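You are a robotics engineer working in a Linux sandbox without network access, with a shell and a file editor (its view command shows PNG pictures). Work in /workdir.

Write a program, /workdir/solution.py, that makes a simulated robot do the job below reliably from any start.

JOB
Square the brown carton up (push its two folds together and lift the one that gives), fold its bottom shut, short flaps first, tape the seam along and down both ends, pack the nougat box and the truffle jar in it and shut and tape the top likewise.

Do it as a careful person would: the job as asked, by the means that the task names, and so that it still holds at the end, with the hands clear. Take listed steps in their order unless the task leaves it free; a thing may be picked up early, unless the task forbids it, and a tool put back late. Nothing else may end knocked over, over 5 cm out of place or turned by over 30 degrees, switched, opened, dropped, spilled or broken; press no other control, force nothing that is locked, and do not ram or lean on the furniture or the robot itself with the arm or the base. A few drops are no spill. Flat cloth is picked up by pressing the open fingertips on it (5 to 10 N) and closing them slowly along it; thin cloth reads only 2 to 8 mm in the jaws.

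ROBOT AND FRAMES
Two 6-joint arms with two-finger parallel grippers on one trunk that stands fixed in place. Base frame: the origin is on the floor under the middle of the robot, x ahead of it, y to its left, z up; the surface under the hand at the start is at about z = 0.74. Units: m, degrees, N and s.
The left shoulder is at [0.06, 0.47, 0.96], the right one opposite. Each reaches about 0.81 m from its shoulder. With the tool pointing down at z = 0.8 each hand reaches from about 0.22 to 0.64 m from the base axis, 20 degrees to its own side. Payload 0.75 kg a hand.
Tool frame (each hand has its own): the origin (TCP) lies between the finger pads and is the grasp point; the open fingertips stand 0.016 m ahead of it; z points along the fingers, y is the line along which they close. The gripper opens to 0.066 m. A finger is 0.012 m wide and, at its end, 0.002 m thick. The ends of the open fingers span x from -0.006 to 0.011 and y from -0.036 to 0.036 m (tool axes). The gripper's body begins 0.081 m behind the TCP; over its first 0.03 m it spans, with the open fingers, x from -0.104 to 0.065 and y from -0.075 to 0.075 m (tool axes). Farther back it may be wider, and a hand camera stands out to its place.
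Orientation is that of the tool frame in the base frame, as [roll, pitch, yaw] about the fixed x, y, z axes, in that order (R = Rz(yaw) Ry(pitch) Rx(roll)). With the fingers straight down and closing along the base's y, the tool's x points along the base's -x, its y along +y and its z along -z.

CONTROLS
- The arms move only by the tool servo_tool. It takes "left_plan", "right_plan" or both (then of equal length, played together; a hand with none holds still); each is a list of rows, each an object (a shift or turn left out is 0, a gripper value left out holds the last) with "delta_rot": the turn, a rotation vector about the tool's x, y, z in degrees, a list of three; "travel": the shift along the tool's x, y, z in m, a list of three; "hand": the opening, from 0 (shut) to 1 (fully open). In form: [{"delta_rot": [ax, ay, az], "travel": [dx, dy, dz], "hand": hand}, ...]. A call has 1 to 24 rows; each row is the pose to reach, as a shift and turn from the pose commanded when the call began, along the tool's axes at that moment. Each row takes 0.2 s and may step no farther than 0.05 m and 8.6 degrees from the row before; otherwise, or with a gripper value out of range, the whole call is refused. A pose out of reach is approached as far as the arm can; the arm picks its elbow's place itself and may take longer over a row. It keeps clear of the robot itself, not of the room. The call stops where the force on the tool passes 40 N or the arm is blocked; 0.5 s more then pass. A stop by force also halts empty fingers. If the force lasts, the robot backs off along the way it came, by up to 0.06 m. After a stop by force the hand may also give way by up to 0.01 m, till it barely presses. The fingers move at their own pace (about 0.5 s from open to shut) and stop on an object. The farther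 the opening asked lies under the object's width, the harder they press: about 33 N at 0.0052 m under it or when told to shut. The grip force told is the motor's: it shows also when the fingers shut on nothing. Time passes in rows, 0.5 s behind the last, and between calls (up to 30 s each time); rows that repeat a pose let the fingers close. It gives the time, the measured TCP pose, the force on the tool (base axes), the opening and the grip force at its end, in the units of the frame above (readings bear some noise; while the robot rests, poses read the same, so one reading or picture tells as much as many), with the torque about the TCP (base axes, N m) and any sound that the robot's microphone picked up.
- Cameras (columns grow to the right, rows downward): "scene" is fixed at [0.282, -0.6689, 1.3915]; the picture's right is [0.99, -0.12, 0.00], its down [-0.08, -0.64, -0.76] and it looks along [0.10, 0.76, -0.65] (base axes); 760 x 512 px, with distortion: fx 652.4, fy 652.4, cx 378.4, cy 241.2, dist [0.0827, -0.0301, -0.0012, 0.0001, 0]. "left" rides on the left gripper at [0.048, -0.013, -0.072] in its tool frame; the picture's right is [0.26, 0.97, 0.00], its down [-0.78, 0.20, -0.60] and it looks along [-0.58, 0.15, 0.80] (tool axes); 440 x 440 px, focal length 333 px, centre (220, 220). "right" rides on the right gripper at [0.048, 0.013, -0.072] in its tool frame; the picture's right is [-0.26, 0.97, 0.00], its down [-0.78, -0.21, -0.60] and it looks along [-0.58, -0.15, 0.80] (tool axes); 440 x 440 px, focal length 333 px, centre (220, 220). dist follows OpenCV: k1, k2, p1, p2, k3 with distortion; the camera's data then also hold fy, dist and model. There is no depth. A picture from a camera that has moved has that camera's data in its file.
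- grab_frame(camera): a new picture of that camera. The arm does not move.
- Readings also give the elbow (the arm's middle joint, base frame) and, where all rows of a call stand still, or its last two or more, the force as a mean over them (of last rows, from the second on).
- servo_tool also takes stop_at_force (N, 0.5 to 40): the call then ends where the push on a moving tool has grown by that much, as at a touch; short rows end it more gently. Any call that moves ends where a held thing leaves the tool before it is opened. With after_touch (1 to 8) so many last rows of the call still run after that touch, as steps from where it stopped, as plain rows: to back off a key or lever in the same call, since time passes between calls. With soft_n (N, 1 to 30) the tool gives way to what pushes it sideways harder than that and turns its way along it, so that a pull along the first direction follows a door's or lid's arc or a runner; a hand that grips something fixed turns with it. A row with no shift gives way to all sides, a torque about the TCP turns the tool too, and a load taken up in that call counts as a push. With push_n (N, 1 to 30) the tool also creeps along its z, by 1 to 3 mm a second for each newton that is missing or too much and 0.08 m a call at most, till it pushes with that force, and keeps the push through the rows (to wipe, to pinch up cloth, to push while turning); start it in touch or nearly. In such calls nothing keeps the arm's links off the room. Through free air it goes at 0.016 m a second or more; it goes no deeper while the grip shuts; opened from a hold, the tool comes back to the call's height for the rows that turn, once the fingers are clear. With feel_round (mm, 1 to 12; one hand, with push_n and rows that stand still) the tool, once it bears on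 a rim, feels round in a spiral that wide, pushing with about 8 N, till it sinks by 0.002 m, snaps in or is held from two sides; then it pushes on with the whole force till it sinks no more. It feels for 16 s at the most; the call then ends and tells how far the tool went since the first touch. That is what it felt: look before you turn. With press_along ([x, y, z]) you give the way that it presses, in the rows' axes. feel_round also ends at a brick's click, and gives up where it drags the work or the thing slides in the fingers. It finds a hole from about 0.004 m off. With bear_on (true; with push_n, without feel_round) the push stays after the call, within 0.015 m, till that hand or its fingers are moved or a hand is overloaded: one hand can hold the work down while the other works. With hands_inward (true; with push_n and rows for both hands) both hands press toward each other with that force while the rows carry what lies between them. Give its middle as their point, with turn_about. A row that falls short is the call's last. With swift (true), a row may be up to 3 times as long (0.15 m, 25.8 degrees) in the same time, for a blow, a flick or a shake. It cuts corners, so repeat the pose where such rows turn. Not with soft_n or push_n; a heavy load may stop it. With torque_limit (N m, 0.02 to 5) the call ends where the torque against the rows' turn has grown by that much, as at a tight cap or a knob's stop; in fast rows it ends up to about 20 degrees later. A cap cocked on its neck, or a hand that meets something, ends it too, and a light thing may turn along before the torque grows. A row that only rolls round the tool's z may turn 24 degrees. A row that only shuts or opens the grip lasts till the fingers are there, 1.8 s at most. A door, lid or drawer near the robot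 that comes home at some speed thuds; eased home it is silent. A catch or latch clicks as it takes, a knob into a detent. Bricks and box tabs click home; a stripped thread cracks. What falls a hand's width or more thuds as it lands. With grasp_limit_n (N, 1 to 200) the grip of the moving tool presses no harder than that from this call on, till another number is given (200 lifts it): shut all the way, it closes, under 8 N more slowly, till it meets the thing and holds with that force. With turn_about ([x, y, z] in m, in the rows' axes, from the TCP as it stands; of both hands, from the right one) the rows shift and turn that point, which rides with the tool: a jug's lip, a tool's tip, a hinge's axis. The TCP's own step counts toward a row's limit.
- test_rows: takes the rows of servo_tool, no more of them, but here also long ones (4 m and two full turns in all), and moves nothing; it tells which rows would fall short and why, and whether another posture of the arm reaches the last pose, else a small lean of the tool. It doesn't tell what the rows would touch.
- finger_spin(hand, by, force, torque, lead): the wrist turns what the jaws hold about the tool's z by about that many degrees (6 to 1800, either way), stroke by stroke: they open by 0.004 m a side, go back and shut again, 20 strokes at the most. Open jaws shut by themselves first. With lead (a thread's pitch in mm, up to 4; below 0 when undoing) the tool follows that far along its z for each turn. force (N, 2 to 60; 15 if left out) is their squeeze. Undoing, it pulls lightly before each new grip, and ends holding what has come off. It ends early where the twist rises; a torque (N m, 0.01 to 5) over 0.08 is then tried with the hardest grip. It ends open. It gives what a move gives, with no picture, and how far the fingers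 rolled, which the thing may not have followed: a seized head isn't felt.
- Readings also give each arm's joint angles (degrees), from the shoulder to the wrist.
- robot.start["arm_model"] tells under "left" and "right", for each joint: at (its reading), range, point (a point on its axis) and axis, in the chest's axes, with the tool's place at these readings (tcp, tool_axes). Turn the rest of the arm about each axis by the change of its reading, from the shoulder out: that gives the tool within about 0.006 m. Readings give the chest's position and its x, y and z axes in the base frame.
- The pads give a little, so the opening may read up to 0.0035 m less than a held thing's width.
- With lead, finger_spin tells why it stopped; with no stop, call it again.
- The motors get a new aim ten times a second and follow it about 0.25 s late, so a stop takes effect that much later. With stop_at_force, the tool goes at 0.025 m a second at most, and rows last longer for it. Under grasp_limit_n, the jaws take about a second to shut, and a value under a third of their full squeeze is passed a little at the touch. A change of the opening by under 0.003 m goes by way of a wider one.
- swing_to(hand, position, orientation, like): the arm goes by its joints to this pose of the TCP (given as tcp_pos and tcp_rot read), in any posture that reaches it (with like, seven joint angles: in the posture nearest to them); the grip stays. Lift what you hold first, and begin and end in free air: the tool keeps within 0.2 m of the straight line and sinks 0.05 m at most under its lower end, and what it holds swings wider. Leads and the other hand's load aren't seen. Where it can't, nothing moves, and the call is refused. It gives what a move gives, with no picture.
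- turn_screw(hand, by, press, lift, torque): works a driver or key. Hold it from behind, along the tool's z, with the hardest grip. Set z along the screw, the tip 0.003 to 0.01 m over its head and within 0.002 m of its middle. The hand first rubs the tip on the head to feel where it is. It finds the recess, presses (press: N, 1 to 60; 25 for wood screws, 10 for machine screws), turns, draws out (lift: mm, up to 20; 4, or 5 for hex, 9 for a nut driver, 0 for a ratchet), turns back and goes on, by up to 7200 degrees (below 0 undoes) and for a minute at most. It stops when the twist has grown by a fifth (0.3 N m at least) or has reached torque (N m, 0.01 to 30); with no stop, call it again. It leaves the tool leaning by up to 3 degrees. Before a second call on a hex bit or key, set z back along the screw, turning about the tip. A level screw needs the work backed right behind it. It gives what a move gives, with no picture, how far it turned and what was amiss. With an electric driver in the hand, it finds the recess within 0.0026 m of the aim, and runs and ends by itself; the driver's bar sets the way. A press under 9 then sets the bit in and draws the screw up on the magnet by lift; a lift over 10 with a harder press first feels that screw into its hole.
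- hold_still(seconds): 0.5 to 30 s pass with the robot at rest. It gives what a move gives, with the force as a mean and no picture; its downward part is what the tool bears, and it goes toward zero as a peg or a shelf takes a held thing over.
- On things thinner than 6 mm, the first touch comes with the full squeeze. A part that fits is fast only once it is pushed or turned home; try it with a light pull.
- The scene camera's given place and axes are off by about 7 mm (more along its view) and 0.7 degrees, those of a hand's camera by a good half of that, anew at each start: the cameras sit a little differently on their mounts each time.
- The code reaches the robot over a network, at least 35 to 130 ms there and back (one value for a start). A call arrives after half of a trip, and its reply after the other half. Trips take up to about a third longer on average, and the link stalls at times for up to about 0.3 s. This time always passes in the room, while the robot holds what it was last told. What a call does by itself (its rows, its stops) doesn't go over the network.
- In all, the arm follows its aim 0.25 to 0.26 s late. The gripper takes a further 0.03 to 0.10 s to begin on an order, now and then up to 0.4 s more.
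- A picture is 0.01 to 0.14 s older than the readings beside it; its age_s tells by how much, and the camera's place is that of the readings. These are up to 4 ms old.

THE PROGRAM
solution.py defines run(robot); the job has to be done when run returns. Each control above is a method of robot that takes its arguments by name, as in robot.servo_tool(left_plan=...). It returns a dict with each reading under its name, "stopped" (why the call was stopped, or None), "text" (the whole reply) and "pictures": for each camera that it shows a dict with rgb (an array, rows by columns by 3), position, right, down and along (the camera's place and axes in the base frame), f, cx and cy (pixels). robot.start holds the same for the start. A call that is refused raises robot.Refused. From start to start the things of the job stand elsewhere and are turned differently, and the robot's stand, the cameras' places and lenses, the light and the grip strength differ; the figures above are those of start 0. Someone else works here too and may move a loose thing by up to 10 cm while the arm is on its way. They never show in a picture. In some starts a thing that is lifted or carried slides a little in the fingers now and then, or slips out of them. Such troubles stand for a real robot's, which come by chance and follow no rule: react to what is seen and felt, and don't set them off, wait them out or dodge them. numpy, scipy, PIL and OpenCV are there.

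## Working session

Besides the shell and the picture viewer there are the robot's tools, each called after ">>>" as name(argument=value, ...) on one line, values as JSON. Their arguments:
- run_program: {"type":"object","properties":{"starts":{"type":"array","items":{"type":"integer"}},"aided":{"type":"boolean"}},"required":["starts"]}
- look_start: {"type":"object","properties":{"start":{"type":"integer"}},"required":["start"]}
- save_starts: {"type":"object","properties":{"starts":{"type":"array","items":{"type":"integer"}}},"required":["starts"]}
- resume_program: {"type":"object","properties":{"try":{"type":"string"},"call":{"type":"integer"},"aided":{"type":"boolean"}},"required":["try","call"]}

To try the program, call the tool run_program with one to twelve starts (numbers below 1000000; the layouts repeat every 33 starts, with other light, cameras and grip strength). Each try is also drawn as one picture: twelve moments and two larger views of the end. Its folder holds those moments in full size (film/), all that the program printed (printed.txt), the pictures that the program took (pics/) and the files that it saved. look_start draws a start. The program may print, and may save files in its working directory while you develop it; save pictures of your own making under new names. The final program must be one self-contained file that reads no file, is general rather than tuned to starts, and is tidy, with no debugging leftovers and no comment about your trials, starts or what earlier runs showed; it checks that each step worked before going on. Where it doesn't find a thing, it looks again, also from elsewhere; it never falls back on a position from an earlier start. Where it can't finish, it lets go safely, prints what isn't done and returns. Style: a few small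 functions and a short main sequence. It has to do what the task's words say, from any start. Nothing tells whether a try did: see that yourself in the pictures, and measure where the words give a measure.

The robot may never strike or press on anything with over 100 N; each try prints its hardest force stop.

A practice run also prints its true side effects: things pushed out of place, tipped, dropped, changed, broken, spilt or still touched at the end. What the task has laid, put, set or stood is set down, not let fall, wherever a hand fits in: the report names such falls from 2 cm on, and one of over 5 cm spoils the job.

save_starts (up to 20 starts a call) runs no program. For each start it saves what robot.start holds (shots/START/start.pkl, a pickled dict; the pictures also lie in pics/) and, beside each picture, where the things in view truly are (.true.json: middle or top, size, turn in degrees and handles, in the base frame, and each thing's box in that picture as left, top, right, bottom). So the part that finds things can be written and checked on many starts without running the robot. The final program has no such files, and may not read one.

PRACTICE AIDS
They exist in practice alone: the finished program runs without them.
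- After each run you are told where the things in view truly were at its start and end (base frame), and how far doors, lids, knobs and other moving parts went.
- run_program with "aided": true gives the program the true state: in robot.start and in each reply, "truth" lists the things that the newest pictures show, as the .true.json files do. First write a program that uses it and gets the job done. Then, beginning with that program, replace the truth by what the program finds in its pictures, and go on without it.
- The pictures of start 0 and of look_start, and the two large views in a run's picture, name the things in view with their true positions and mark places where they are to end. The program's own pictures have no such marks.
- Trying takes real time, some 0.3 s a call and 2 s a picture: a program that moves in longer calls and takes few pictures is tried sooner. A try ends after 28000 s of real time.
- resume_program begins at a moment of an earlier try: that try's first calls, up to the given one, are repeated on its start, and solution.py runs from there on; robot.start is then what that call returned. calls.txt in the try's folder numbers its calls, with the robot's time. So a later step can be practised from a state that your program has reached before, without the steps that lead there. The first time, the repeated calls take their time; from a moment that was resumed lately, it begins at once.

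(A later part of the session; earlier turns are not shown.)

```bash
cd /workdir && cp solution.py final_v7.py && wc -l solution.py && sed -n 1,420p solution.py
```

```text
1577 solution.py
"""Square a flat carton up, tape its bottom, pack it and tape its top.

The hand cameras find every thing by fitting a solid model to its coloured outline. The flat
carton also serves to calibrate both arms. Forces come from aiming the soft joints past a contact.
Lengths are in m, angles in degrees and forces in N.
"""
from collections import namedtuple
from functools import partial
from itertools import islice, product

import cv2
import numpy as np
from scipy.spatial.transform import Rotation

X, Y, Z = np.eye(3)
TABLE = 0.74


class Trouble(Exception):
    """A step did not work."""


# ---------------------------------------------------------------- geometry

def unit(v):
    return np.asarray(v, float) / np.linalg.norm(v)


def sin(degrees):
    return np.sin(np.radians(degrees))


def cos(degrees):
    return np.cos(np.radians(degrees))


def wrap(angle, period=360):
    return (angle + period / 2) % period - period / 2


def heading(v):
    return np.degrees(np.arctan2(v[1], v[0]))


def rot(axis, degrees=1):
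    return cv2.Rodrigues(np.radians(degrees) * np.asarray(axis, float))[0]


def turn_of(R):
    return Rotation.from_matrix(R[:3, :3]).as_rotvec(degrees=True)


def axes(z, x):
    """The rotation with this z axis whose x axis is nearest to x."""
    y = unit(np.cross(z, x))
    return np.column_stack([np.cross(y, unit(z)), y, unit(z)])


def lean(out, tilt):
    """Fingers down, the hand leaning toward a level direction, its camera on that side."""
    return axes(-cos(tilt) * Z - sin(tilt) * out, cos(tilt) * out - sin(tilt) * Z)


def pose(position, R=np.eye(3)):
    T = np.eye(4)
    T[:3, :3], T[:3, 3] = R, position
    return T


def at(T, point):
    return np.asarray(point) @ T[:3, :3].T + T[:3, 3]


def moved(T, shift):
    return pose(T[:3, 3] + shift, T[:3, :3])


def placing(point, place, R):
    """The pose with this rotation that brings one of its own points to a place."""
    return pose(place - R @ point, R)


def blend(A, B, share):
    turn = turn_of(A[:3, :3].T @ B[:3, :3])
    return pose(A[:3, 3] + share * (B - A)[:3, 3], A[:3, :3] @ rot(turn, share))


def apart(A, B):
    """Distance and angle between two poses."""
    return np.linalg.norm([(B - A)[:3, 3], turn_of(A[:3, :3].T @ B[:3, :3])], axis=1)


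def between(poses, step=(0.02, 5)):
    """Poses at most one step apart along the straight pieces through these."""
    dense = [poses[0]]
    for A, B in zip(poses, poses[1:]):
        dense += [blend(A, B, s) for s in np.linspace(0, 1, 2 + int(max(apart(A, B) / step)))[1:]]
    return dense


# ---------------------------------------------------------------- arms

UPPER_ARM, FOREARM, WRIST_TO_TCP = np.array([0.06, 0, 0.3]), 0.3, 0.1997
USEFUL_RANGE = np.array([[-175, 175], [-104, 70], [18, 178], [-175, 175], [6, 126], [-175, 175]])
GIVE = np.degrees(1 / np.array([70, 250, 220, 55, 100, 15]))  # degrees per N m from outside
SAG = np.array([0, 0.131, 0.102, 0.6, 0.36, 2.5])  # degrees per N m of the arm's own weight
DRY_FRICTION = np.array([0.1, 0.278, 0.047, 0.2, 0.2, 0.19])  # degrees of lag
LOAD_FRICTION = np.array([0, 0.06, 0.092, 0, 0, 0])  # degrees of lag per N m
FINGERTIP, OPEN = 0.016 * Z, 0.066
MOUNTS = {"left": pose([0.0484, -0.0128, -0.0727], rot([-31.16, -23.965, 72.425])),
          "right": pose([0.0484, 0.0128, -0.0727], rot([-25.675, -33.36, 100.79]))}
# Balls (x, y, z, radius) that fill the hand behind the fingers, in the tool frame.
HAND = np.array([[0, -0.055, -0.095, 0.025], [0, 0.055, -0.095, 0.025], [0.05, 0, -0.09, 0.022],
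                 [-0.075, 0, -0.11, 0.033], [0, 0, -0.13, 0.045], [0, 0, -0.2, 0.045]])


class Arm:
    """One arm's kinematics, calibration and softness."""

    def __init__(self, name, side):
        self.name, self.side = name, side
        self.shoulder = np.array([0.06, 0.47 * side, 0.96])
        self.home = pose([0.3, 0.46 * side, 1.04], lean(-X, 0))
        self.offsets = np.zeros(6)  # true minus motor joint angles
        self.mount = MOUNTS[name]  # the camera in the tool frame
        self.contact = FINGERTIP  # where pushes act, in the tool frame
        self.hold(None)
        self.opening = self.gap = OPEN  # asked and measured
        self.read = self.aim = self.goal = None  # poses: by the motors, commanded, wanted
        self.push = self.lead = self.lag = self.posture = self.table_colour = None

    def hold(self, thing, weight=0, balls=((0, 0, 0, 0),)):
        """Note what the hand holds: its weight and balls that fill it, the heavy one first."""
        self.held, self.weight, self.load = thing, weight, np.array(balls)

    def chain(self, q):
        """The tool pose, and a point and the axis of each joint."""
        frames = [rot(Z, q[0])]
        for axis, angle in zip((Y, Y, Z, Y, Z), q[1:]):
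            frames.append(frames[-1] @ rot(axis, angle))
        elbow = self.shoulder + frames[1] @ UPPER_ARM
        wrist = elbow + FOREARM * frames[2][:, 2]
        points = np.array([self.shoulder, self.shoulder, elbow, wrist, wrist, wrist])
        hinges = np.array([R[:, i] for R, i in zip(frames, (2, 1, 1, 2, 1, 2))])
        return pose(wrist + WRIST_TO_TCP * frames[5][:, 2], frames[5]), points, hinges

    def joints(self, T):
        """Joint angles for a tool pose, elbow up; out of reach, those of the stretched arm."""
        wrist = at(T, -WRIST_TO_TCP * Z) - self.shoulder
        a, b, d = np.linalg.norm(UPPER_ARM), FOREARM, np.linalg.norm(wrist)
        corners = np.array([a * a + d * d - b * b, b * b + d * d - a * a]) / [2 * a * d, 2 * b * d]
        upper, fore = np.degrees(np.arccos(np.clip(corners, -1, 1)))
        tilt = heading([wrist[2], np.hypot(*wrist[:2])])
        shoulder = tilt - upper - heading(UPPER_ARM[::-2])
        M = (rot(Z, heading(wrist)) @ rot(Y, tilt + fore)).T @ T[:3, :3]
        return np.array([heading(wrist), shoulder, tilt + fore - shoulder, heading(M[:, 2]),
                         heading([M[2, 2], np.hypot(*M[:2, 2])]), heading(M[2] * [-1, 1, 0])])

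    def ease(self, poses):
        """The least play that any joint has left along a path; below 0 it cannot be followed."""
        q = np.array([self.joints(T) for T in between(poses)])
        return -100 if np.any(np.abs(np.diff(q, axis=0)) > 45) else self.play(q)

    def play(self, q):
        motors = q - self.offsets
        return min((motors - USEFUL_RANGE[:, 0]).min(), (USEFUL_RANGE[:, 1] - motors).min())

    def within_range(self, q, play):
        return q.clip(*(USEFUL_RANGE + [play, -play]).T + self.offsets)

    def tool(self):
        """Where the tool truly is."""
        return self.chain(self.joints(self.read) + self.offsets)[0]

    def balls(self, T):
        """Balls that fill the two fingertips, the rest of the hand, its load and the forearm."""
        elbow, wrist = self.chain(self.joints(T))[1][2:4]
        fingers = [[0.002, side * (self.opening / 2 + out), z, radius]
                   for out, z, radius in ((0.002, 0.01, 0.007), (0.012, -0.035, 0.018))
                   for side in (-1, 1)]
        balls = np.vstack([fingers, HAND, self.load])
        balls[:, :3] = at(T, balls[:, :3])
        return np.vstack([balls, np.linspace(np.r_[elbow, 0.04], np.r_[wrist, 0.04], 6)])

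    def facing(self, target, R, distance):
        """The tool pose that shows a point between and above the fingers."""
        return placing(at(self.mount, distance * unit([0, -0.17, 1])), target, R)

    def aim_for(self, T, push):
        """The next pose to command, so that the tool comes to T and pushes with this force."""
        q = self.joints(T)
        _, points, hinges = self.chain(q)

        def torque(point, force, count=6):
            return np.cross(hinges, point - points) @ force * (np.arange(6) < count)

        elbow, wrist = points[2:4]
        own = (torque(0.3 * self.shoulder + 0.7 * elbow, -7.8 * Z, 2)
               + torque(0.4 * elbow + 0.6 * wrist, -7.4 * Z, 3)
               + torque(at(T, -0.125 * Z), -8.8 * Z) + torque(at(T, [-0.07, 0, -0.12]), -1.2 * Z))
        outer = (torque(at(T, self.load[0, :3]), -self.weight * Z)
                 + torque(at(T, self.contact), -push))
        lead = q - GIVE * outer
        self.lead, self.lag = lead, np.clip(self.lag + (lead - self.lead) / 0.1, -1, 1)
        self.goal, self.push = T, push
        friction = self.lag * (DRY_FRICTION + LOAD_FRICTION * np.abs(own + outer))
        return self.chain(lead - SAG * own + friction - self.offsets)[0]


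# ---------------------------------------------------------------- vision

BLUE, GREY, WALL, CARD, FLOOR, TAPE, YELLOW, RED, GREEN, DARK, GLOSSY = range(11)
TINTS = [(BLUE, 0, 0), (GREY, 0.14, 0.17), (WALL, 0.19, 0.27), (CARD, 0.3, 0.39),
         (CARD, 0.35, 0.47), (FLOOR, 0.45, 0.29), (TAPE, 0.48, 0.62), (TAPE, 0.47, 0.9),
         (YELLOW, 0.2, 0.54), (YELLOW, 0.15, 0.42), (RED, 0.75, 0.17), (RED, 1.1, 0.25),
         (GREEN, 0.05, 0.8)]  # log(red / green) and log(green / blue), taken from the table's
ALIKE = np.eye(11, dtype=bool)  # for each colour, the classes in which it may show
ALIKE[CARD, [TAPE, YELLOW]] = ALIKE[GLOSSY, [TAPE, CARD, FLOOR]] = True

# A block or a round post: its frame maps the cube from -1 to 1 onto it.
Part = namedtuple("Part", "frame colour round", defaults=[False])
# The model of a thing: its parts as a function of its state (x, y, heading and more), how far
# each number of the state may vary, and the turn after which the thing looks the same.
Shape = namedtuple("Shape", "name parts spread period")


def table_colour(pictures):
    """The logarithm of the table's colour: the bluest large area that these pictures show."""
    logs = np.log(np.concatenate([cv2.blur(rgb, (4, 4))[::4, ::4] for rgb in pictures]) + 4.0)
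    logs = logs[logs.mean(2) > np.percentile(logs.mean(2), 75) - 0.55]
    warmth = logs[:, 0] - logs[:, 2]
    return np.median(logs[warmth < np.percentile(warmth, 10) + 0.15], axis=0)


def colours_of(rgb, table):
    logs = np.log(cv2.GaussianBlur(rgb, (0, 0), 0.8) + 4.0) - table
    tints = np.array(TINTS)
    gaps = np.linalg.norm(-np.diff(logs)[:, :, None] - tints[:, 1:], axis=3)
    colours = tints[gaps.argmin(2), 0].astype(np.uint8)
    dim = np.where(np.isin(colours, (GREY, WALL)), -0.3, -1.0)
    colours[logs.max(2) < dim] = DARK
    colours[(colours == WALL) & (rgb[..., 0] > 244)] = YELLOW  # glare bleaches lid and card
    for u, v in map(np.transpose, patches(~np.isin(colours, (BLUE, DARK)))):
        if np.mean(colours[v, u] == RED) > 0.45 and np.mean(colours[v, u] == TAPE) < 0.03:
            colours[v, u] = RED  # the print on a red thing counts as red
    return colours


class View:
    """A hand camera's picture, with the colour class of each pixel."""

    def __init__(self, arm, picture):
        self.arm, self.motors = arm, arm.joints(arm.read)
        self.rgb = np.float32(picture["rgb"])
        self.colours = colours_of(self.rgb, arm.table_colour)
        self.focal, self.centre = picture["f"], np.array([picture["cx"], picture["cy"]]) - 0.5
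        self.place()

    def place(self):
        """Work out, by the arm's present calibration, where the picture was taken."""
        self.tool = self.arm.chain(self.motors + self.arm.offsets)[0]
        self.camera = self.tool @ self.arm.mount

    def pixels(self, points):
        local = (points - self.camera[:3, 3]) @ self.camera[:3, :3]
        return self.focal * local[..., :2] / np.maximum(local[..., 2:], 0.01) + self.centre

    def rays(self, pixels):
        return (pixels - self.centre) / self.focal @ self.camera[:3, :2].T + self.camera[:3, 2]

    def on_level(self, pixels, height):
        rays, eye = self.rays(pixels), self.camera[:3, 3]
        return eye + rays * (height - eye[2]) / np.minimum(rays[..., 2:], -0.01)

    def colour(self, pixels):
        u, v = np.moveaxis(np.rint(pixels).astype(int) + 1, -1, 0)
        framed = np.pad(self.colours, 1, constant_values=DARK)
        return framed[v.clip(0, len(framed) - 1), u.clip(0, len(framed.T) - 1)]

    def cast(self, parts, pixels):
        """Depth and colour of the nearest part behind each pixel; colour -1 where there is none."""
        depth, colour = np.full(len(pixels), np.inf), np.full(len(pixels), -1)
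        for part in parts:
            inverse = np.linalg.inv(part.frame)
            eye, ray = at(inverse, self.camera[:3, 3]), self.rays(pixels) @ inverse[:3, :3].T + 1e-9
            near, far = np.sort([(-1 - eye) / ray, (1 - eye) / ray], axis=0)
            near, far = near.max(1), far.min(1)
            if part.round:
                a, b = (ray[:, :2] ** 2).sum(1), ray[:, :2] @ eye[:2]
                root = np.sqrt(np.maximum(b * b - a * (eye[:2] @ eye[:2] - 1), 0))
                near, far = np.maximum(near, (-b - root) / a), np.minimum(far, (root - b) / a)
            hit = (0 < near) & (near < far) & (near < depth)
            depth[hit], colour[hit] = near[hit], part.colour
        return depth, colour


def rim(part, eye):
    """Points on a part's edges and the edges' directions there, in its own frame."""
    steps = np.linspace(-0.9, 0.9, 10)
    if part.round:
        ring = np.array([[cos(a), sin(a), 0] for a in range(0, 360, 10)])
        eye = at(np.linalg.inv(part.frame), eye) * [1, 1, 0]
        graze = np.degrees(np.arccos(min(1, 1 / np.linalg.norm(eye))))
        pairs = [(p + end * Z, np.cross(Z, p)) for p in ring for end in (-1, 1)]
        pairs += [(rot(Z, a) @ unit(eye) + s * Z, Z) for a in (-graze, graze) for s in steps]
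    else:
        pairs = [(np.roll([s, a, b], i), np.roll(X, i))
                 for i in range(3) if np.linalg.norm(part.frame[:3, i]) > 0.004
                 for s, a, b in product(steps, (-1, 1), (-1, 1))]
    return np.array(pairs).swapaxes(0, 1)


def outline(view, parts):
    """Where the model's colour should end in a view: part, point on it, pixel, outward normal."""
    rims = [rim(part, view.camera[:3, 3]) for part in parts]
    index = np.repeat(np.arange(len(parts)), [len(r[0]) for r in rims])
    local, along = np.concatenate(rims, axis=1)
    points = on_parts(parts, index, local)
    pixels = view.pixels(points)
    normal = (view.pixels(on_parts(parts, index, local + 0.01 * along)) - pixels)[:, ::-1] * [1, -1]
    normal /= np.linalg.norm(normal, axis=1)[:, None] + 1e-9
    own = np.array([part.colour for part in parts])[index]
    same = [view.cast(parts, pixels + step * normal)[1] == own for step in (-4, -0.3, 0.3, 4)]
    normal[same[2]] *= -1
    depth = (points - view.camera[:3, 3]) @ view.camera[:3, 2]
    seen = (depth > 0.02) & (view.cast(parts, pixels)[0] > depth - 0.003)
    keep = seen & (same[0] == same[1]) & (same[1] != same[2]) & (same[2] == same[3])
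    return index[keep], local[keep], pixels[keep], normal[keep]


def on_parts(parts, index, local):
    frames = np.array([part.frame for part in parts])[index]
    return np.einsum("nij,nj->ni", frames[:, :3, :3], local) + frames[:, :3, 3]


def match(view, parts, reach):
    """The outline, each pixel moved by up to reach onto the edge that the picture shows."""
    index, local, pixels, normal = outline(view, parts)
    steps = np.arange(-reach - 4, reach + 5)
    colours = view.colour(pixels[:, None] + steps[:, None] * normal[:, None])
    inside = ALIKE[np.array([part.colour for part in parts])[index, None], colours]
    outside = ~inside & (colours != DARK)
    edges = inside[:, 1:-7] & inside[:, 2:-6] & inside[:, 3:-5] & ~inside[:, 4:-4]
    edges &= outside[:, 7:-1] & outside[:, 8:]
    nearest = np.where(edges, np.abs(steps[4:-4]), np.inf).argmin(1)
    keep = edges.any(1)
    pixels = pixels + (steps[4:-4][nearest, None] - 0.5) * normal
    index, local, pixels, normal = index[keep], local[keep], pixels[keep], normal[keep]
    if keep.any():
        line = np.float32(pixels[:, None] + np.linspace(-3, 3, 13)[:, None] * normal[:, None])
        rgb = cv2.remap(view.rgb, line[..., 0], line[..., 1], cv2.INTER_LINEAR)
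        rgb -= rgb[:, -1:]
        share = (rgb * rgb[:, :1]).sum(2) / ((rgb[:, :1] ** 2).sum(2) + 1)
        pixels = pixels + (share.clip(0, 1).sum(1)[:, None] - 6.5) / 2 * normal
    return index, local, pixels, normal


def misfit(view, parts, matches):
    index, local, pixels, normal = matches
    return ((view.pixels(on_parts(parts, index, local)) - pixels) * normal).sum(1)


def solve(residuals, x, noise, rounds):
    """Least squares that heeds outliers little; each unknown is expected within 1 of 0."""
    for _ in range(rounds):
        r = residuals(x)
        slopes = np.array([(residuals(x + 1e-3 * e) - r) / 1e-3 for e in np.eye(len(x))])
        weighted = slopes / (max(noise, 2 * np.median(np.abs(np.r_[r, 0]))) ** 2 + r ** 2)
        x = x - np.linalg.solve(weighted @ slopes.T + np.eye(len(x)), weighted @ r + x)
    return x


def fit(views, shape, guess, reaches=(24, 12, 6, 3)):
    """The state near a guess in which the shape's outline lies best on the pictures' edges."""
    spread = np.array(shape.spread, float)
    free = np.diag(spread)[spread > 0]
    change = np.zeros(len(free))
    for reach in reaches:
        matches = [match(view, shape.parts(guess + change @ free), reach) for view in views]

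        def residuals(trial):
            parts = shape.parts(guess + trial @ free)
            return np.concatenate([misfit(v, parts, m) for v, m in zip(views, matches)])

        change = solve(residuals, change, reach / 4, 2)
    return guess + change @ free


def agreement(views, parts):
    """How well the parts' area and that of their colours overlap in the pictures, from 0 to 1."""
    both = either = 0
    for view in views:
        grid = np.mgrid[1:len(view.colours.T):3, 1:len(view.colours):3].T
        shown = view.colour(grid)
        hues = [part.colour for part in parts if part.colour != DARK]
        model = np.isin(view.cast(parts, grid.reshape(-1, 2))[1].reshape(shown.shape), hues)
        near = cv2.dilate(np.uint8(model), np.ones((13, 13))) > 0
        alike = ALIKE[hues].any(0)[shown]
        both += (model & alike).sum()
        missed = model & ~alike & (shown != DARK)
        either += (near & alike).sum() + np.where(shown == BLUE, 1, 0.5)[missed].sum()
    return both / (either + 3)


def patches(mask):
    """The pixels of each of a mask's patches, the largest first."""
    mask = cv2.morphologyEx(np.uint8(mask), cv2.MORPH_OPEN, np.ones((3, 3)))
    _, labels, stats, _ = cv2.connectedComponentsWithStats(mask)
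    areas = stats[1:, cv2.CC_STAT_AREA]
    return [np.argwhere(labels == i + 1)[:, ::-1] for i in np.argsort(-areas) if areas[i] > 200]


def locate(views, shape, guess, others=()):
    """A thing's state and its agreement; failing the guess, each patch of its colour is tried."""
    def score(state, views=views):
        parts = shape.parts(state)
        x, y, z = middle_of(parts)
        vacant = np.all(distances([[x, y, z]], others) > 0.015)
        return vacant and 0.15 < x < 0.8 and abs(y) < 0.8 and agreement(views, parts)
```

```bash
cd /workdir && sed -n 420,900p solution.py
```

```text
    def onto(view, patch, turn):
        parts = shape.parts(np.r_[0, 0, guess[2] + turn, guess[3:]])
        middle = at(parts[0].frame, Z) if parts[0].round else middle_of(parts)
        spot = view.on_level(patch.mean(0), middle[2]) - middle
        trial = np.r_[spot[:2], guess[2] + turn, guess[3:]]
        return score(trial, [view]), list(trial)

    state = fit(views, shape, guess)
    if score(state) < 0.91:
        turns = range(-shape.period // 2, shape.period // 2, 10)
        colour = shape.parts(guess)[0].colour
        trials = sorted(max(onto(view, patch, turn) for turn in turns)
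                        for view in views for patch in patches(view.colours == colour)[:3])
        rivals = [fit(views, shape, fit(views, shape, np.array(trial), (60, 40)))
                  for merit, trial in trials[-3:] if merit]
        state = max([state] + rivals, key=lambda trial: score(trial) + 0.03 * (trial is state))
    return state, score(state)


# ---------------------------------------------------------------- the things

LENGTH, WIDTH, FLAP, BOARD = 0.2, 0.14, 0.071, 0.003
ROLL, CORNER, LOWER, UPPER = 3, 4, 5, 6  # places in the carton's state; four flaps from UPPER on
# middle, direction along it, outward normal, half length and half height, in the carton's frame
Wall = namedtuple("Wall", "middle along out length height")


def block(T, centre, half, colour=DARK, round=False):
    return Part(T @ pose(centre, np.diag(half)), colour, round)


def distances(points, parts):
    """How far each point is from the nearest of the parts."""
    nearest = np.inf
    for part in parts:
        local = np.abs(at(np.linalg.inv(part.frame), points))
        if part.round:
            local[:, 0], local[:, 1] = np.hypot(local[:, 0], local[:, 1]), 0
        beyond = np.maximum(local - 1, 0) * np.linalg.norm(part.frame[:3, :3], axis=0)
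        nearest = np.minimum(nearest, np.linalg.norm(beyond, axis=1))
    return nearest


def middle_of(parts):
    return np.mean([part.frame[:3, 3] for part in parts], axis=0)


def on_table(state, height=0, R=np.eye(3)):
    return pose([state[0], state[1], TABLE + height], rot(Z, state[2]) @ R)


def walls(corner):
    """The four walls at this corner angle, a long one first. The carton's x is along its seam."""
    across = WIDTH / 2 * rot(Z, corner) @ X
    posts = [a * LENGTH / 2 * X + b * across for a, b in ((-1, -1), (1, -1), (1, 1), (-1, 1))]
    result = []
    for a, b, height in zip(posts, posts[1:] + posts[:1], (0.0505, 0.047) * 2):
        along = unit(b - a)
        out = along[[1, 0, 2]] * [1, -1, 0]
        result.append(Wall((a + b + BOARD * out) / 2, along, out, (b - a) @ along / 2, height))
    return result


def panels(T, corner, lower=0, upper=(0, 0, 0, 0)):
    """The carton's walls and flaps. A flap's angle is 0 when straight and 90 when shut."""
    parts = []
    for wall, fold in zip(walls(corner), upper):
        W = T @ pose(wall.middle, np.column_stack([wall.along, -wall.out, Z]))
        parts.append(block(W, 0, [wall.length, BOARD / 2, wall.height], CARD))
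        for end, angle in ((1, fold), (-1, lower)):
            hinge = W @ pose(end * wall.height * Z, rot(X, -end * angle))
            half = [wall.length - BOARD, BOARD / 2, FLAP / 2]
            parts.append(block(hinge, end * FLAP / 2 * Z, half, CARD))
    return parts


def flat_parts(state):
    """The state ends with a tilt and a rise that take up an uncalibrated camera's error."""
    return panels(on_table(state, 0.006 + state[5], rot([*state[3:5], 0]) @ rot(X, 90)), 2.4)


def carton_pose(state, pitch=0):
    """The carton's middle and axes as it rests on the table."""
    R = rot(Y, pitch) @ rot(X, state[ROLL])
    heights = [part.frame[2] for part in
               panels(pose(0, R), state[CORNER], state[LOWER], state[UPPER:].clip(0))]
    return on_table(state, max(np.abs(row[:3]).sum() - row[3] for row in heights), R)


def carton_parts(state):
    return panels(carton_pose(state), state[CORNER], state[LOWER], state[UPPER:])


def nougat_parts(state):
    """The state ends with the height of what it stands on."""
    return [block(on_table(state, state[3]), 0.017 * Z, [0.065, 0.025, 0.017], RED)]


def jar_parts(state):
    """The state ends with the height of what it stands on."""
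    T = on_table(state, state[3])
    return [block(T, 0.066 * Z, [0.0235, 0.0235, 0.006], YELLOW, True),
            block(T, 0.027 * Z, [0.026, 0.026, 0.027], DARK, True)]


def gun_parts(T, tape=GLOSSY):
    """Hub, roll, handle, roller and the tape to it. The origin is in the roller; x is forward."""
    return [block(T, [-0.104, 0.06, 0], [0.038, 0.038, 0.025], RED, True),
            block(T, [-0.104, 0.06, 0], [0.055, 0.055, 0.024], tape, True),
            block(T, [-0.2285, 0.034, 0], [0.066, 0.0105, 0.0135], RED),
            block(T, 0, [0.012, 0.012, 0.024], tape, True),
            block(T @ pose([-0.0335, 0.0415, 0], rot(Z, -63.5)), 0, [0.048, 0.0005, 0.024], tape)]


def tipped_gun_parts(state):
    """The gun standing on its roll and the end of its handle, its side plate hiding some of it."""
    T = on_table(state, 0.149, rot(Y, -21.4) @ rot(X, -90))
    plate = block(T @ pose([-0.1, 0.04, -0.027], rot(Z, -12)), 0, [0.075, 0.032, 0.001])
    return gun_parts(T, TAPE)[::-1] + [plate]


FLAT = Shape("flat carton", flat_parts, (0.03, 0.03, 10, 0, 0, 0), 180)
CARTON = Shape("carton", carton_parts, (0.03, 0.03, 10, 0, 4, 0, 8, 8, 8, 8), 180)
NOUGAT = Shape("nougat box", nougat_parts, (0.03, 0.03, 10, 0), 180)
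JAR = Shape("truffle jar", jar_parts, (0.03, 0.03, 0, 0), 20)
GUN = Shape("tape gun", lambda state: gun_parts(on_table(state, 0.029)), (0.03, 0.03, 10), 360)
TIPPED_GUN = GUN._replace(parts=tipped_gun_parts)


# ---------------------------------------------------------------- motion

class Rig:
    """Both arms, their cameras and what is known of the table."""

    def __init__(self, robot):
        self.robot, self.heard = robot, ""
        self.arms = self.left, self.right = Arm("left", 1), Arm("right", -1)
        self.dice = np.random.default_rng(0)
        self.things = {}  # shape: last known state, of all that no hand holds
        self.furniture = [block(pose(0), [0.5, 0, TABLE - 0.5], [1, 1, 0.5]),
                          block(pose(0), [0, 0, 0.5], [0.195, 1, 0.335])]
        self.furniture += [block(pose(arm.shoulder), 0, [0.07, 0.07, 0.15]) for arm in self.arms]
        self.overview = []  # the first pictures of the table
        self.site = None  # where the carton is worked on
        self.gun_home = self.gun_rest = None  # where the tape gun lay; where it lies between uses
        self.note(robot.start)
        self.relax()

    def note(self, reply):
        for arm in self.arms:
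            R = Rotation.from_euler("xyz", reply[f"{arm.name}_tcp_rot"], degrees=True).as_matrix()
            arm.read = pose(reply[f"{arm.name}_tcp_pos"], R)
            arm.gap = reply[f"{arm.name}_finger_gap"]
            arm.posture = reply[f"{arm.name}_joint angles"]
        self.heard += str(reply.get("heard", ""))

    def relax(self):
        """Command both hands to stay where they are, without any push; right a flipped joint."""
        for arm in self.arms:
            arm.lead, arm.lag = arm.joints(arm.tool()), np.zeros(6)
            if arm.posture[3] < 12 or arm.posture[5] < -5:
                arm.lead = arm.within_range(arm.lead, 3)
                arm.posture = np.insert(arm.lead, 2, 0).tolist()
            arm.aim = arm.aim_for(arm.chain(arm.lead)[0], 0 * Z)
            angles = Rotation.from_matrix(arm.aim[:3, :3]).as_euler("xyz", degrees=True)
            self.note(self.robot.swing_to(hand=arm.name, position=arm.aim[:3, 3].tolist(),
                                          orientation=angles.tolist(), like=arm.posture))

    def move(self, paths, speed=0.1):
        """Lead arms in step through their waypoints: poses, or pairs of a pose and a push."""
        rows = {arm: [] for arm in paths}
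        for stage in zip(*paths.values()):
            legs = {arm: (arm.goal, arm.push, *(way if isinstance(way, tuple) else (way, 0 * Z)))
                    for arm, way in zip(paths, stage)}
            count = 1 + int(max(max(*apart(A, B) / [0.2 * speed, 6], np.linalg.norm(b - a) / 3)
                                for A, a, B, b in legs.values()))
            for arm, (A, a, B, b) in legs.items():
                rows[arm] += [arm.aim_for(blend(A, B, share), a + share * (b - a))
                              for share in np.linspace(0, 1, count + 1)[1:]]
        while any(rows.values()):
            self.send({arm: aims[:24] for arm, aims in rows.items()})
            rows = {arm: aims[24:] for arm, aims in rows.items()}

    def sweep(self, ways, *stages, speed=0.05):
        """Move through the waypoints that a function gives as its arguments pass these stages."""
        for first, last in zip(stages, stages[1:]):
            points = [ways(*values) for values in np.linspace(first, last, 7)[1:]]
            self.move({arm: [point[arm] for point in points] for arm in points[0]}, speed)

    def send(self, rows):
        plans = {}
        for arm, aims in rows.items():
            plans[f"{arm.name}_plan"] = [
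                {"travel": step[:3, 3].tolist(), "delta_rot": turn_of(step).tolist(),
                 "hand": arm.opening / OPEN} for step in np.linalg.inv(arm.aim) @ aims]
            arm.aim = aims[-1]
        reply = self.robot.servo_tool(**plans)
        self.note(reply)
        trouble = reply["stopped"] or "out of reach" in reply["text"] and "a move fell short"
        for arm in self.arms:
            if arm.held and arm.gap < 0.005:
                shape, state, grip = arm.held
                arm.hold(None)
                self.things[shape] = np.r_[(arm.tool() @ np.linalg.inv(grip))[:2, 3], state[2:]]
                trouble = f"the {shape.name} slipped out of the fingers"
        if trouble:
            self.relax()
            raise Trouble(trouble)

    def grip(self, arms, opening):
        for arm in arms:
            arm.opening = opening
        self.send({arm: [arm.aim] for arm in arms})

    def wait(self, seconds=0.5):
        self.note(self.robot.hold_still(seconds=seconds))

    def look(self, arms):
        self.wait()
        pictures = [self.robot.grab_frame(camera=arm.name)["pictures"][arm.name] for arm in arms]
        for arm, picture in zip(arms, pictures):
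            if arm.table_colour is None:
                first = self.robot.start["pictures"][arm.name]
                arm.table_colour = table_colour([first["rgb"], picture["rgb"]])
        return [View(arm, picture) for arm, picture in zip(arms, pictures)]

    def other(self, arm):
        return self.right if arm is self.left else self.left

    def parts(self, but=None):
        return [part for shape, state in self.things.items() if shape != but
                for part in shape.parts(state)]

    def room(self, arm, poses):
        """For each pose, how far each of the arm's balls stays from all that is around it."""
        other = self.other(arm)
        own, others = np.vstack([arm.balls(T) for T in poses]), other.balls(other.goal)
        to_other = np.linalg.norm(own[:, None, :3] - others[:, :3], axis=2) - others[:, 3]
        gaps = np.minimum(to_other.min(1), distances(own[:, :3], self.furniture + self.parts()))
        return (gaps - own[:, 3]).reshape(len(poses), -1)

    def travel(self, arm, goal):
        """Bring a hand to a pose through free air; its way is bowed at random until it is clear."""
        first, last = arm.joints(arm.goal), arm.within_range(arm.joints(goal), -2)
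        shares = np.linspace(0, 1, 7 + 2 * int(np.abs(last - first).max() / 5))[:, None]
        at_first, at_last = self.room(arm, [arm.goal, goal]) - 0.003
        needed = np.minimum(at_first + 0.1 * shares, at_last + 0.1 * (1 - shares)).clip(max=0.03)
        least_play = min(0, arm.play(first), arm.play(last)) - 0.1
        best_bow, least_fault = np.zeros(6), np.inf
        for stray in np.linspace(0, 40, 400):
            bow = self.dice.uniform(0.7, 1.1) * best_bow + self.dice.normal(0, stray ** 0.75, 6)
            q = first + shares * (last - first + 4 * (1 - shares) * bow)
            path = [arm.chain(angles)[0] for angles in q]
            lack = np.r_[(needed - self.room(arm, path)).max(1), (least_play - arm.play(q)) / 200]
            if lack.max() <= stray / 3000:
                return self.move({arm: path[2::2]}, 0.18)
            if lack.clip(0).sum() < least_fault:
                best_bow, least_fault = bow, lack.clip(0).sum()
        raise Trouble(f"the {arm.name} hand finds no free way")

    def choose(self, options):
        """Of pairs of an arm and a path, the one with most joint play and room at its ends."""
        def merit(option):
            arm, path = option[:2]
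            room = self.room(arm, [path[0], path[-1]])[:, 2:].min()
            return min(arm.ease(path), 10 + 700 * room, 25)

        best = max(options, key=merit)
        if best[0].ease(best[1]) < 0:
            raise Trouble("the work is out of reach")
        return best


# ---------------------------------------------------------------- finding and calibrating

def viewpoints(rig, arm, target, nearest=0.3):
    """Varied tool poses, in reach and in free air, from which the hand's camera sees a point."""
    farthest = 0.44 if rig.site is None else 0.6
    for R in Rotation.random(20000, rig.dice).as_matrix():
        T = arm.facing(target, R, nearest * rig.dice.uniform(1, 1.4))
        steep = (T @ arm.mount)[2, 2] < -0.62 and T[2, 3] > TABLE + 0.19
        in_reach = steep and 0.2 < T[0, 3] < farthest and arm.ease([T]) > 12
        if in_reach and rig.room(arm, [T]).min() > 0.06:
            yield T


def with_best_flaps(views, state):
    """The carton's state with each upper flap at the angle that suits the pictures best."""
    for i in range(UPPER, len(state)):
        trials = [state] + [np.r_[state[:i], angle, state[i + 1:]] for angle in range(-90, 91, 15)]
        state = max(trials, key=lambda trial: agreement(views, carton_parts(trial))
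                    - 0.004 * (trial[i] != state[i]))
    return state


def find(rig, shape, arms, enough=0.8):
    """Where a thing is, seen from where these hands are or, failing that, from elsewhere."""
    guess = rig.things[shape]
    for stray in (0, 0.05, 0.1, 0.1, 0.15, None):
        views = rig.look(arms)
        state, score = locate(views, shape, guess, rig.parts(but=shape) * (shape != CARTON))
        if shape == CARTON and state[ROLL] == 0:
            state, score = locate(views, shape, with_best_flaps(views, state))
        if score > enough:
            rig.things[shape] = state
            return state
        for arm in arms if stray is not None else ():
            target = middle_of(shape.parts(guess)) + rot(Z, rig.dice.uniform(0, 360)) @ X * stray
            rig.travel(arm, next(viewpoints(rig, arm, target), arm.home))
    raise Trouble(f"the {shape.name} is not to be seen as it should be")


def watch(rig, shape, arms):
    """Find a thing from above and from each hand's own side."""
    target = middle_of(shape.parts(rig.things[shape]))
    for arm in arms:
        poses = [arm.facing(target, lean(unit([-back, arm.side, 0]), tilt), 0.39)
                 for tilt, back in product((15, 25, 5), (0.2, 1, 5))]
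        free = (T for T in poses if arm.ease([T]) > 5 and rig.room(arm, [T]).min() > 0.04)
        rig.travel(arm, next(free, arm.home))
    rig.grip(arms, OPEN)
    return find(rig, shape, arms)


def recheck(rig, shape, arms):
    """A last look before the hands close in, since someone may have moved the thing."""
    before, goals = on_table(rig.things[shape]), [arm.goal for arm in arms]
    now = on_table(find(rig, shape, arms, enough=0.65))
    if any(apart(before, now) > [0.012, 12]):
        raise Trouble(f"the {shape.name} is no longer where it was")
    for arm, goal in zip(arms, goals):
        if arm.goal is not goal:
            rig.travel(arm, goal)


def glance(rig, arms, play=0.012):
    """The same for the opened carton, which fills much of the picture from near by."""
    views, before = rig.look(arms), rig.things[CARTON]
    now = fit(views, CARTON._replace(spread=(0.03, 0.03, 10, *[0] * 7)), before)
    shifted = any(apart(on_table(before), on_table(now)) > [play, 6])
    if shifted or agreement(views, carton_parts(now)) < 0.6:
        raise Trouble("the carton is no longer where it was")


def fingertips(views):
    """The pixels of the open fingers' near corners: the tips of what is dark in every view."""
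    dark = np.uint8(np.mean([view.colours == DARK for view in views], axis=0) > 0.7)
    fingers = sorted(patches(dark)[:2], key=lambda patch: patch[:, 0].mean())
    return np.array([patch[np.argmax(patch @ [inward, -1])]
                     for patch, inward in zip(fingers, (0.5, -0.5))])


def adjust(rig, views, states):
    """Fit both arms' joint offsets and camera mounts so that all views show the same carton."""
    matches = [match(view, flat_parts(state), 3) for view, state in zip(views, states)]
    tips = {arm: fingertips([view for view in views if view.arm is arm]) for arm in rig.arms}
    corners = np.array([[0.008, -0.0342, 0.016], [0.008, 0.0342, 0.016]])

    def residuals(x):
        rig.things[FLAT] = np.r_[states[0][:3] + x[:3] * FLAT.spread[:3], 0, 0, 0]
        for arm, own in zip(rig.arms, x[3:].reshape(2, 12)):
            arm.offsets = own[:6] * [2, 1, 1, 4, 3, 5]
            arm.mount = MOUNTS[arm.name] @ pose(0.004 * own[6:9], rot(own[9:], 0.3))
        parts, errors = flat_parts(rig.things[FLAT]), []
        for view, matched in zip(views, matches):
            view.place()
            errors += [misfit(view, parts, matched),
                       (view.pixels(at(view.tool, corners)) - tips[view.arm]).ravel() / 2]
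        return np.concatenate(errors)

    residuals(solve(residuals, np.zeros(27), 1.5, 7))


def slot_contrast(views, state):
    """The usual contrast where the dark slots between the flat carton's upper flaps should be."""
    across = at(on_table(state, 0.01), np.linspace([[-0.036, -0.09, 0], [-0.036, 0.09, 0]],
                                                   [[-0.024, -0.09, 0], [-0.024, 0.09, 0]], 13))
    lines = [cv2.remap(view.rgb, np.float32(view.pixels(across)), None, cv2.INTER_LINEAR)
             for view in views]
    return np.median(np.ptp(lines, axis=1))


def calibrate(rig):
    """Picture the flat carton from many sides and learn each arm's errors; gives the views."""
    loose = FLAT._replace(spread=(0.03, 0.03, 10, 5, 5, 0.02))
    ahead = np.array([0.4, 0, TABLE])
    views, states, state = [], [], np.r_[ahead[:2], -90, 0, 0, 0]
    for arm in rig.arms:
        rig.travel(arm, arm.facing(ahead, lean(arm.side * Y, 0), 0.42))
        state = locate(rig.look([arm]), loose, state * [1, 1, 1, 0, 0, 0])[0]
        poses = list(islice(viewpoints(rig, arm, on_table(state)[:3, 3]), 12))
        while poses:
            poses.sort(key=lambda T: -np.abs(arm.joints(T) - arm.joints(arm.goal)).max())
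            rig.travel(arm, poses.pop())
            view, = rig.look([arm])
            seen, score = locate([view], loose, state * [1, 1, 1, 0, 0, 0])
            if score > 0.9:
                views, states, state = views + [view], states + [seen], seen
        rig.travel(arm, arm.home)
        if sum(view.arm is arm for view in views) < 8:
            raise Trouble("the flat carton is not to be seen")
    alone = [agreement([view], flat_parts(state)) for view, state in zip(views, states)]
    adjust(rig, views, states)
    flat = rig.things[FLAT]
    flat[2] += max((0, 180), key=lambda turn: slot_contrast(views, flat[:3] + turn * Z))
    adjust(rig, views, [fit([view], loose, flat) for view in views])
    rig.relax()
    together = [agreement([view], flat_parts(rig.things[FLAT])) for view in views]
    if np.subtract(alone, together).max() > 0.07:
        raise Trouble("the views of the flat carton disagree")
    return views


def is_table(rig, points):
    """Which of these points the first pictures show to be bare table."""
    return sum(view.colour(view.pixels(points)) == BLUE for view in rig.overview) > 0


def survey(rig):
    """Calibrate, find the four things and choose the place to work at."""
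    rig.things = {}
    for arm in rig.arms:
        rig.travel(arm, arm.home)
    rig.overview = calibrate(rig)
    for x, y in ((0.36, 0.25), (0.52, 0.3), (0.5, 0.55), (0.38, 0.55)):
        for arm in rig.arms:
            target = np.array([x, arm.side * y, TABLE]) + rig.dice.uniform(-0.02, 0.02, 3)
            rig.travel(arm, arm.facing(target, lean(-X, 0), 0.42))
        rig.overview += rig.look(rig.arms)
    for shape in (GUN, NOUGAT, JAR):
        nowhere = np.zeros(len(shape.spread))
        rig.things[shape], score = locate(rig.overview, shape, nowhere, rig.parts())
        if score < 0.55:
            raise Trouble(f"the {shape.name} is not to be seen")
    choose_site(rig)


def choose_site(rig):
    """Work as near as the table's front edge allows, and keep off what stands at its back."""
    depths = np.arange(0.15, 0.8, 0.005)
    lines = [np.linspace([x, -0.15, TABLE], [x, 0.15, TABLE], 7) for x in depths]
    free = [all(is_table(rig, line) | (distances(line, rig.parts()) < 0.02)) for line in lines]
    bounds = np.r_[0, depths[~np.array(free)], 1]
    beyond = np.searchsorted(bounds, rig.things[FLAT][0])
    front, back = bounds[beyond - 1:beyond + 1]
    rig.site = np.array([max(front + 0.09, np.clip(back - 0.19, 0.36, 0.38)), -0.02])
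    leaning = pose([back, 0, TABLE], rot(Y, 30))
    rig.furniture.append(block(leaning, 0.15 * (X + Z), [0.15, 0.3, 0.17]))


# ---------------------------------------------------------------- taking and setting down

# Where a thing is gripped, its width there, its weight, and balls that fill it.
Grip = namedtuple("Grip", "point width weight balls")
GRIPS = {NOUGAT: Grip(0.027 * Z, 0.05, 1.5, [[x, 0, 0.02, 0.028] for x in (0, -0.045, 0.045)]),
         JAR: Grip(0.056 * Z, 0.05, 1.5, [[0, 0, 0.03, 0.035]]),
         GUN: Grip(np.array([-0.19, 0.034, 0.029]), 0.022, 3,
                   [[-0.11, 0.055, 0.029, 0.06], [-0.01, 0.01, 0.029, 0.03]]),
         TIPPED_GUN: Grip(np.array([-0.21, 0, 0.035]), 0.034, 3, [])}


def arm_for(rig, shape):
    return rig.left if rig.things[shape][1] > 0 else rig.right


def grips_from_above(shape, tilt):
    """The tool's poses on a thing, in the thing's frame on the table."""
    return [pose(GRIPS[shape].point, rot(Z, turn) @ lean(X, tilt))
            for turn in range(0, 360, max(shape.period, 45))]


def close_on(rig, arm, shape, grip):
    rig.grip([arm], OPEN)
    rig.travel(arm, on_table(rig.things[shape], 0.06) @ grip)
    recheck(rig, shape, [arm])
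    rig.move({arm: [on_table(rig.things[shape], height) @ grip for height in (0.04, 0)]}, 0.06)
    rig.grip([arm], 0)
    if abs(arm.gap - GRIPS[shape].width) > 0.006:
        raise Trouble(f"the fingers missed the {shape.name}")
```

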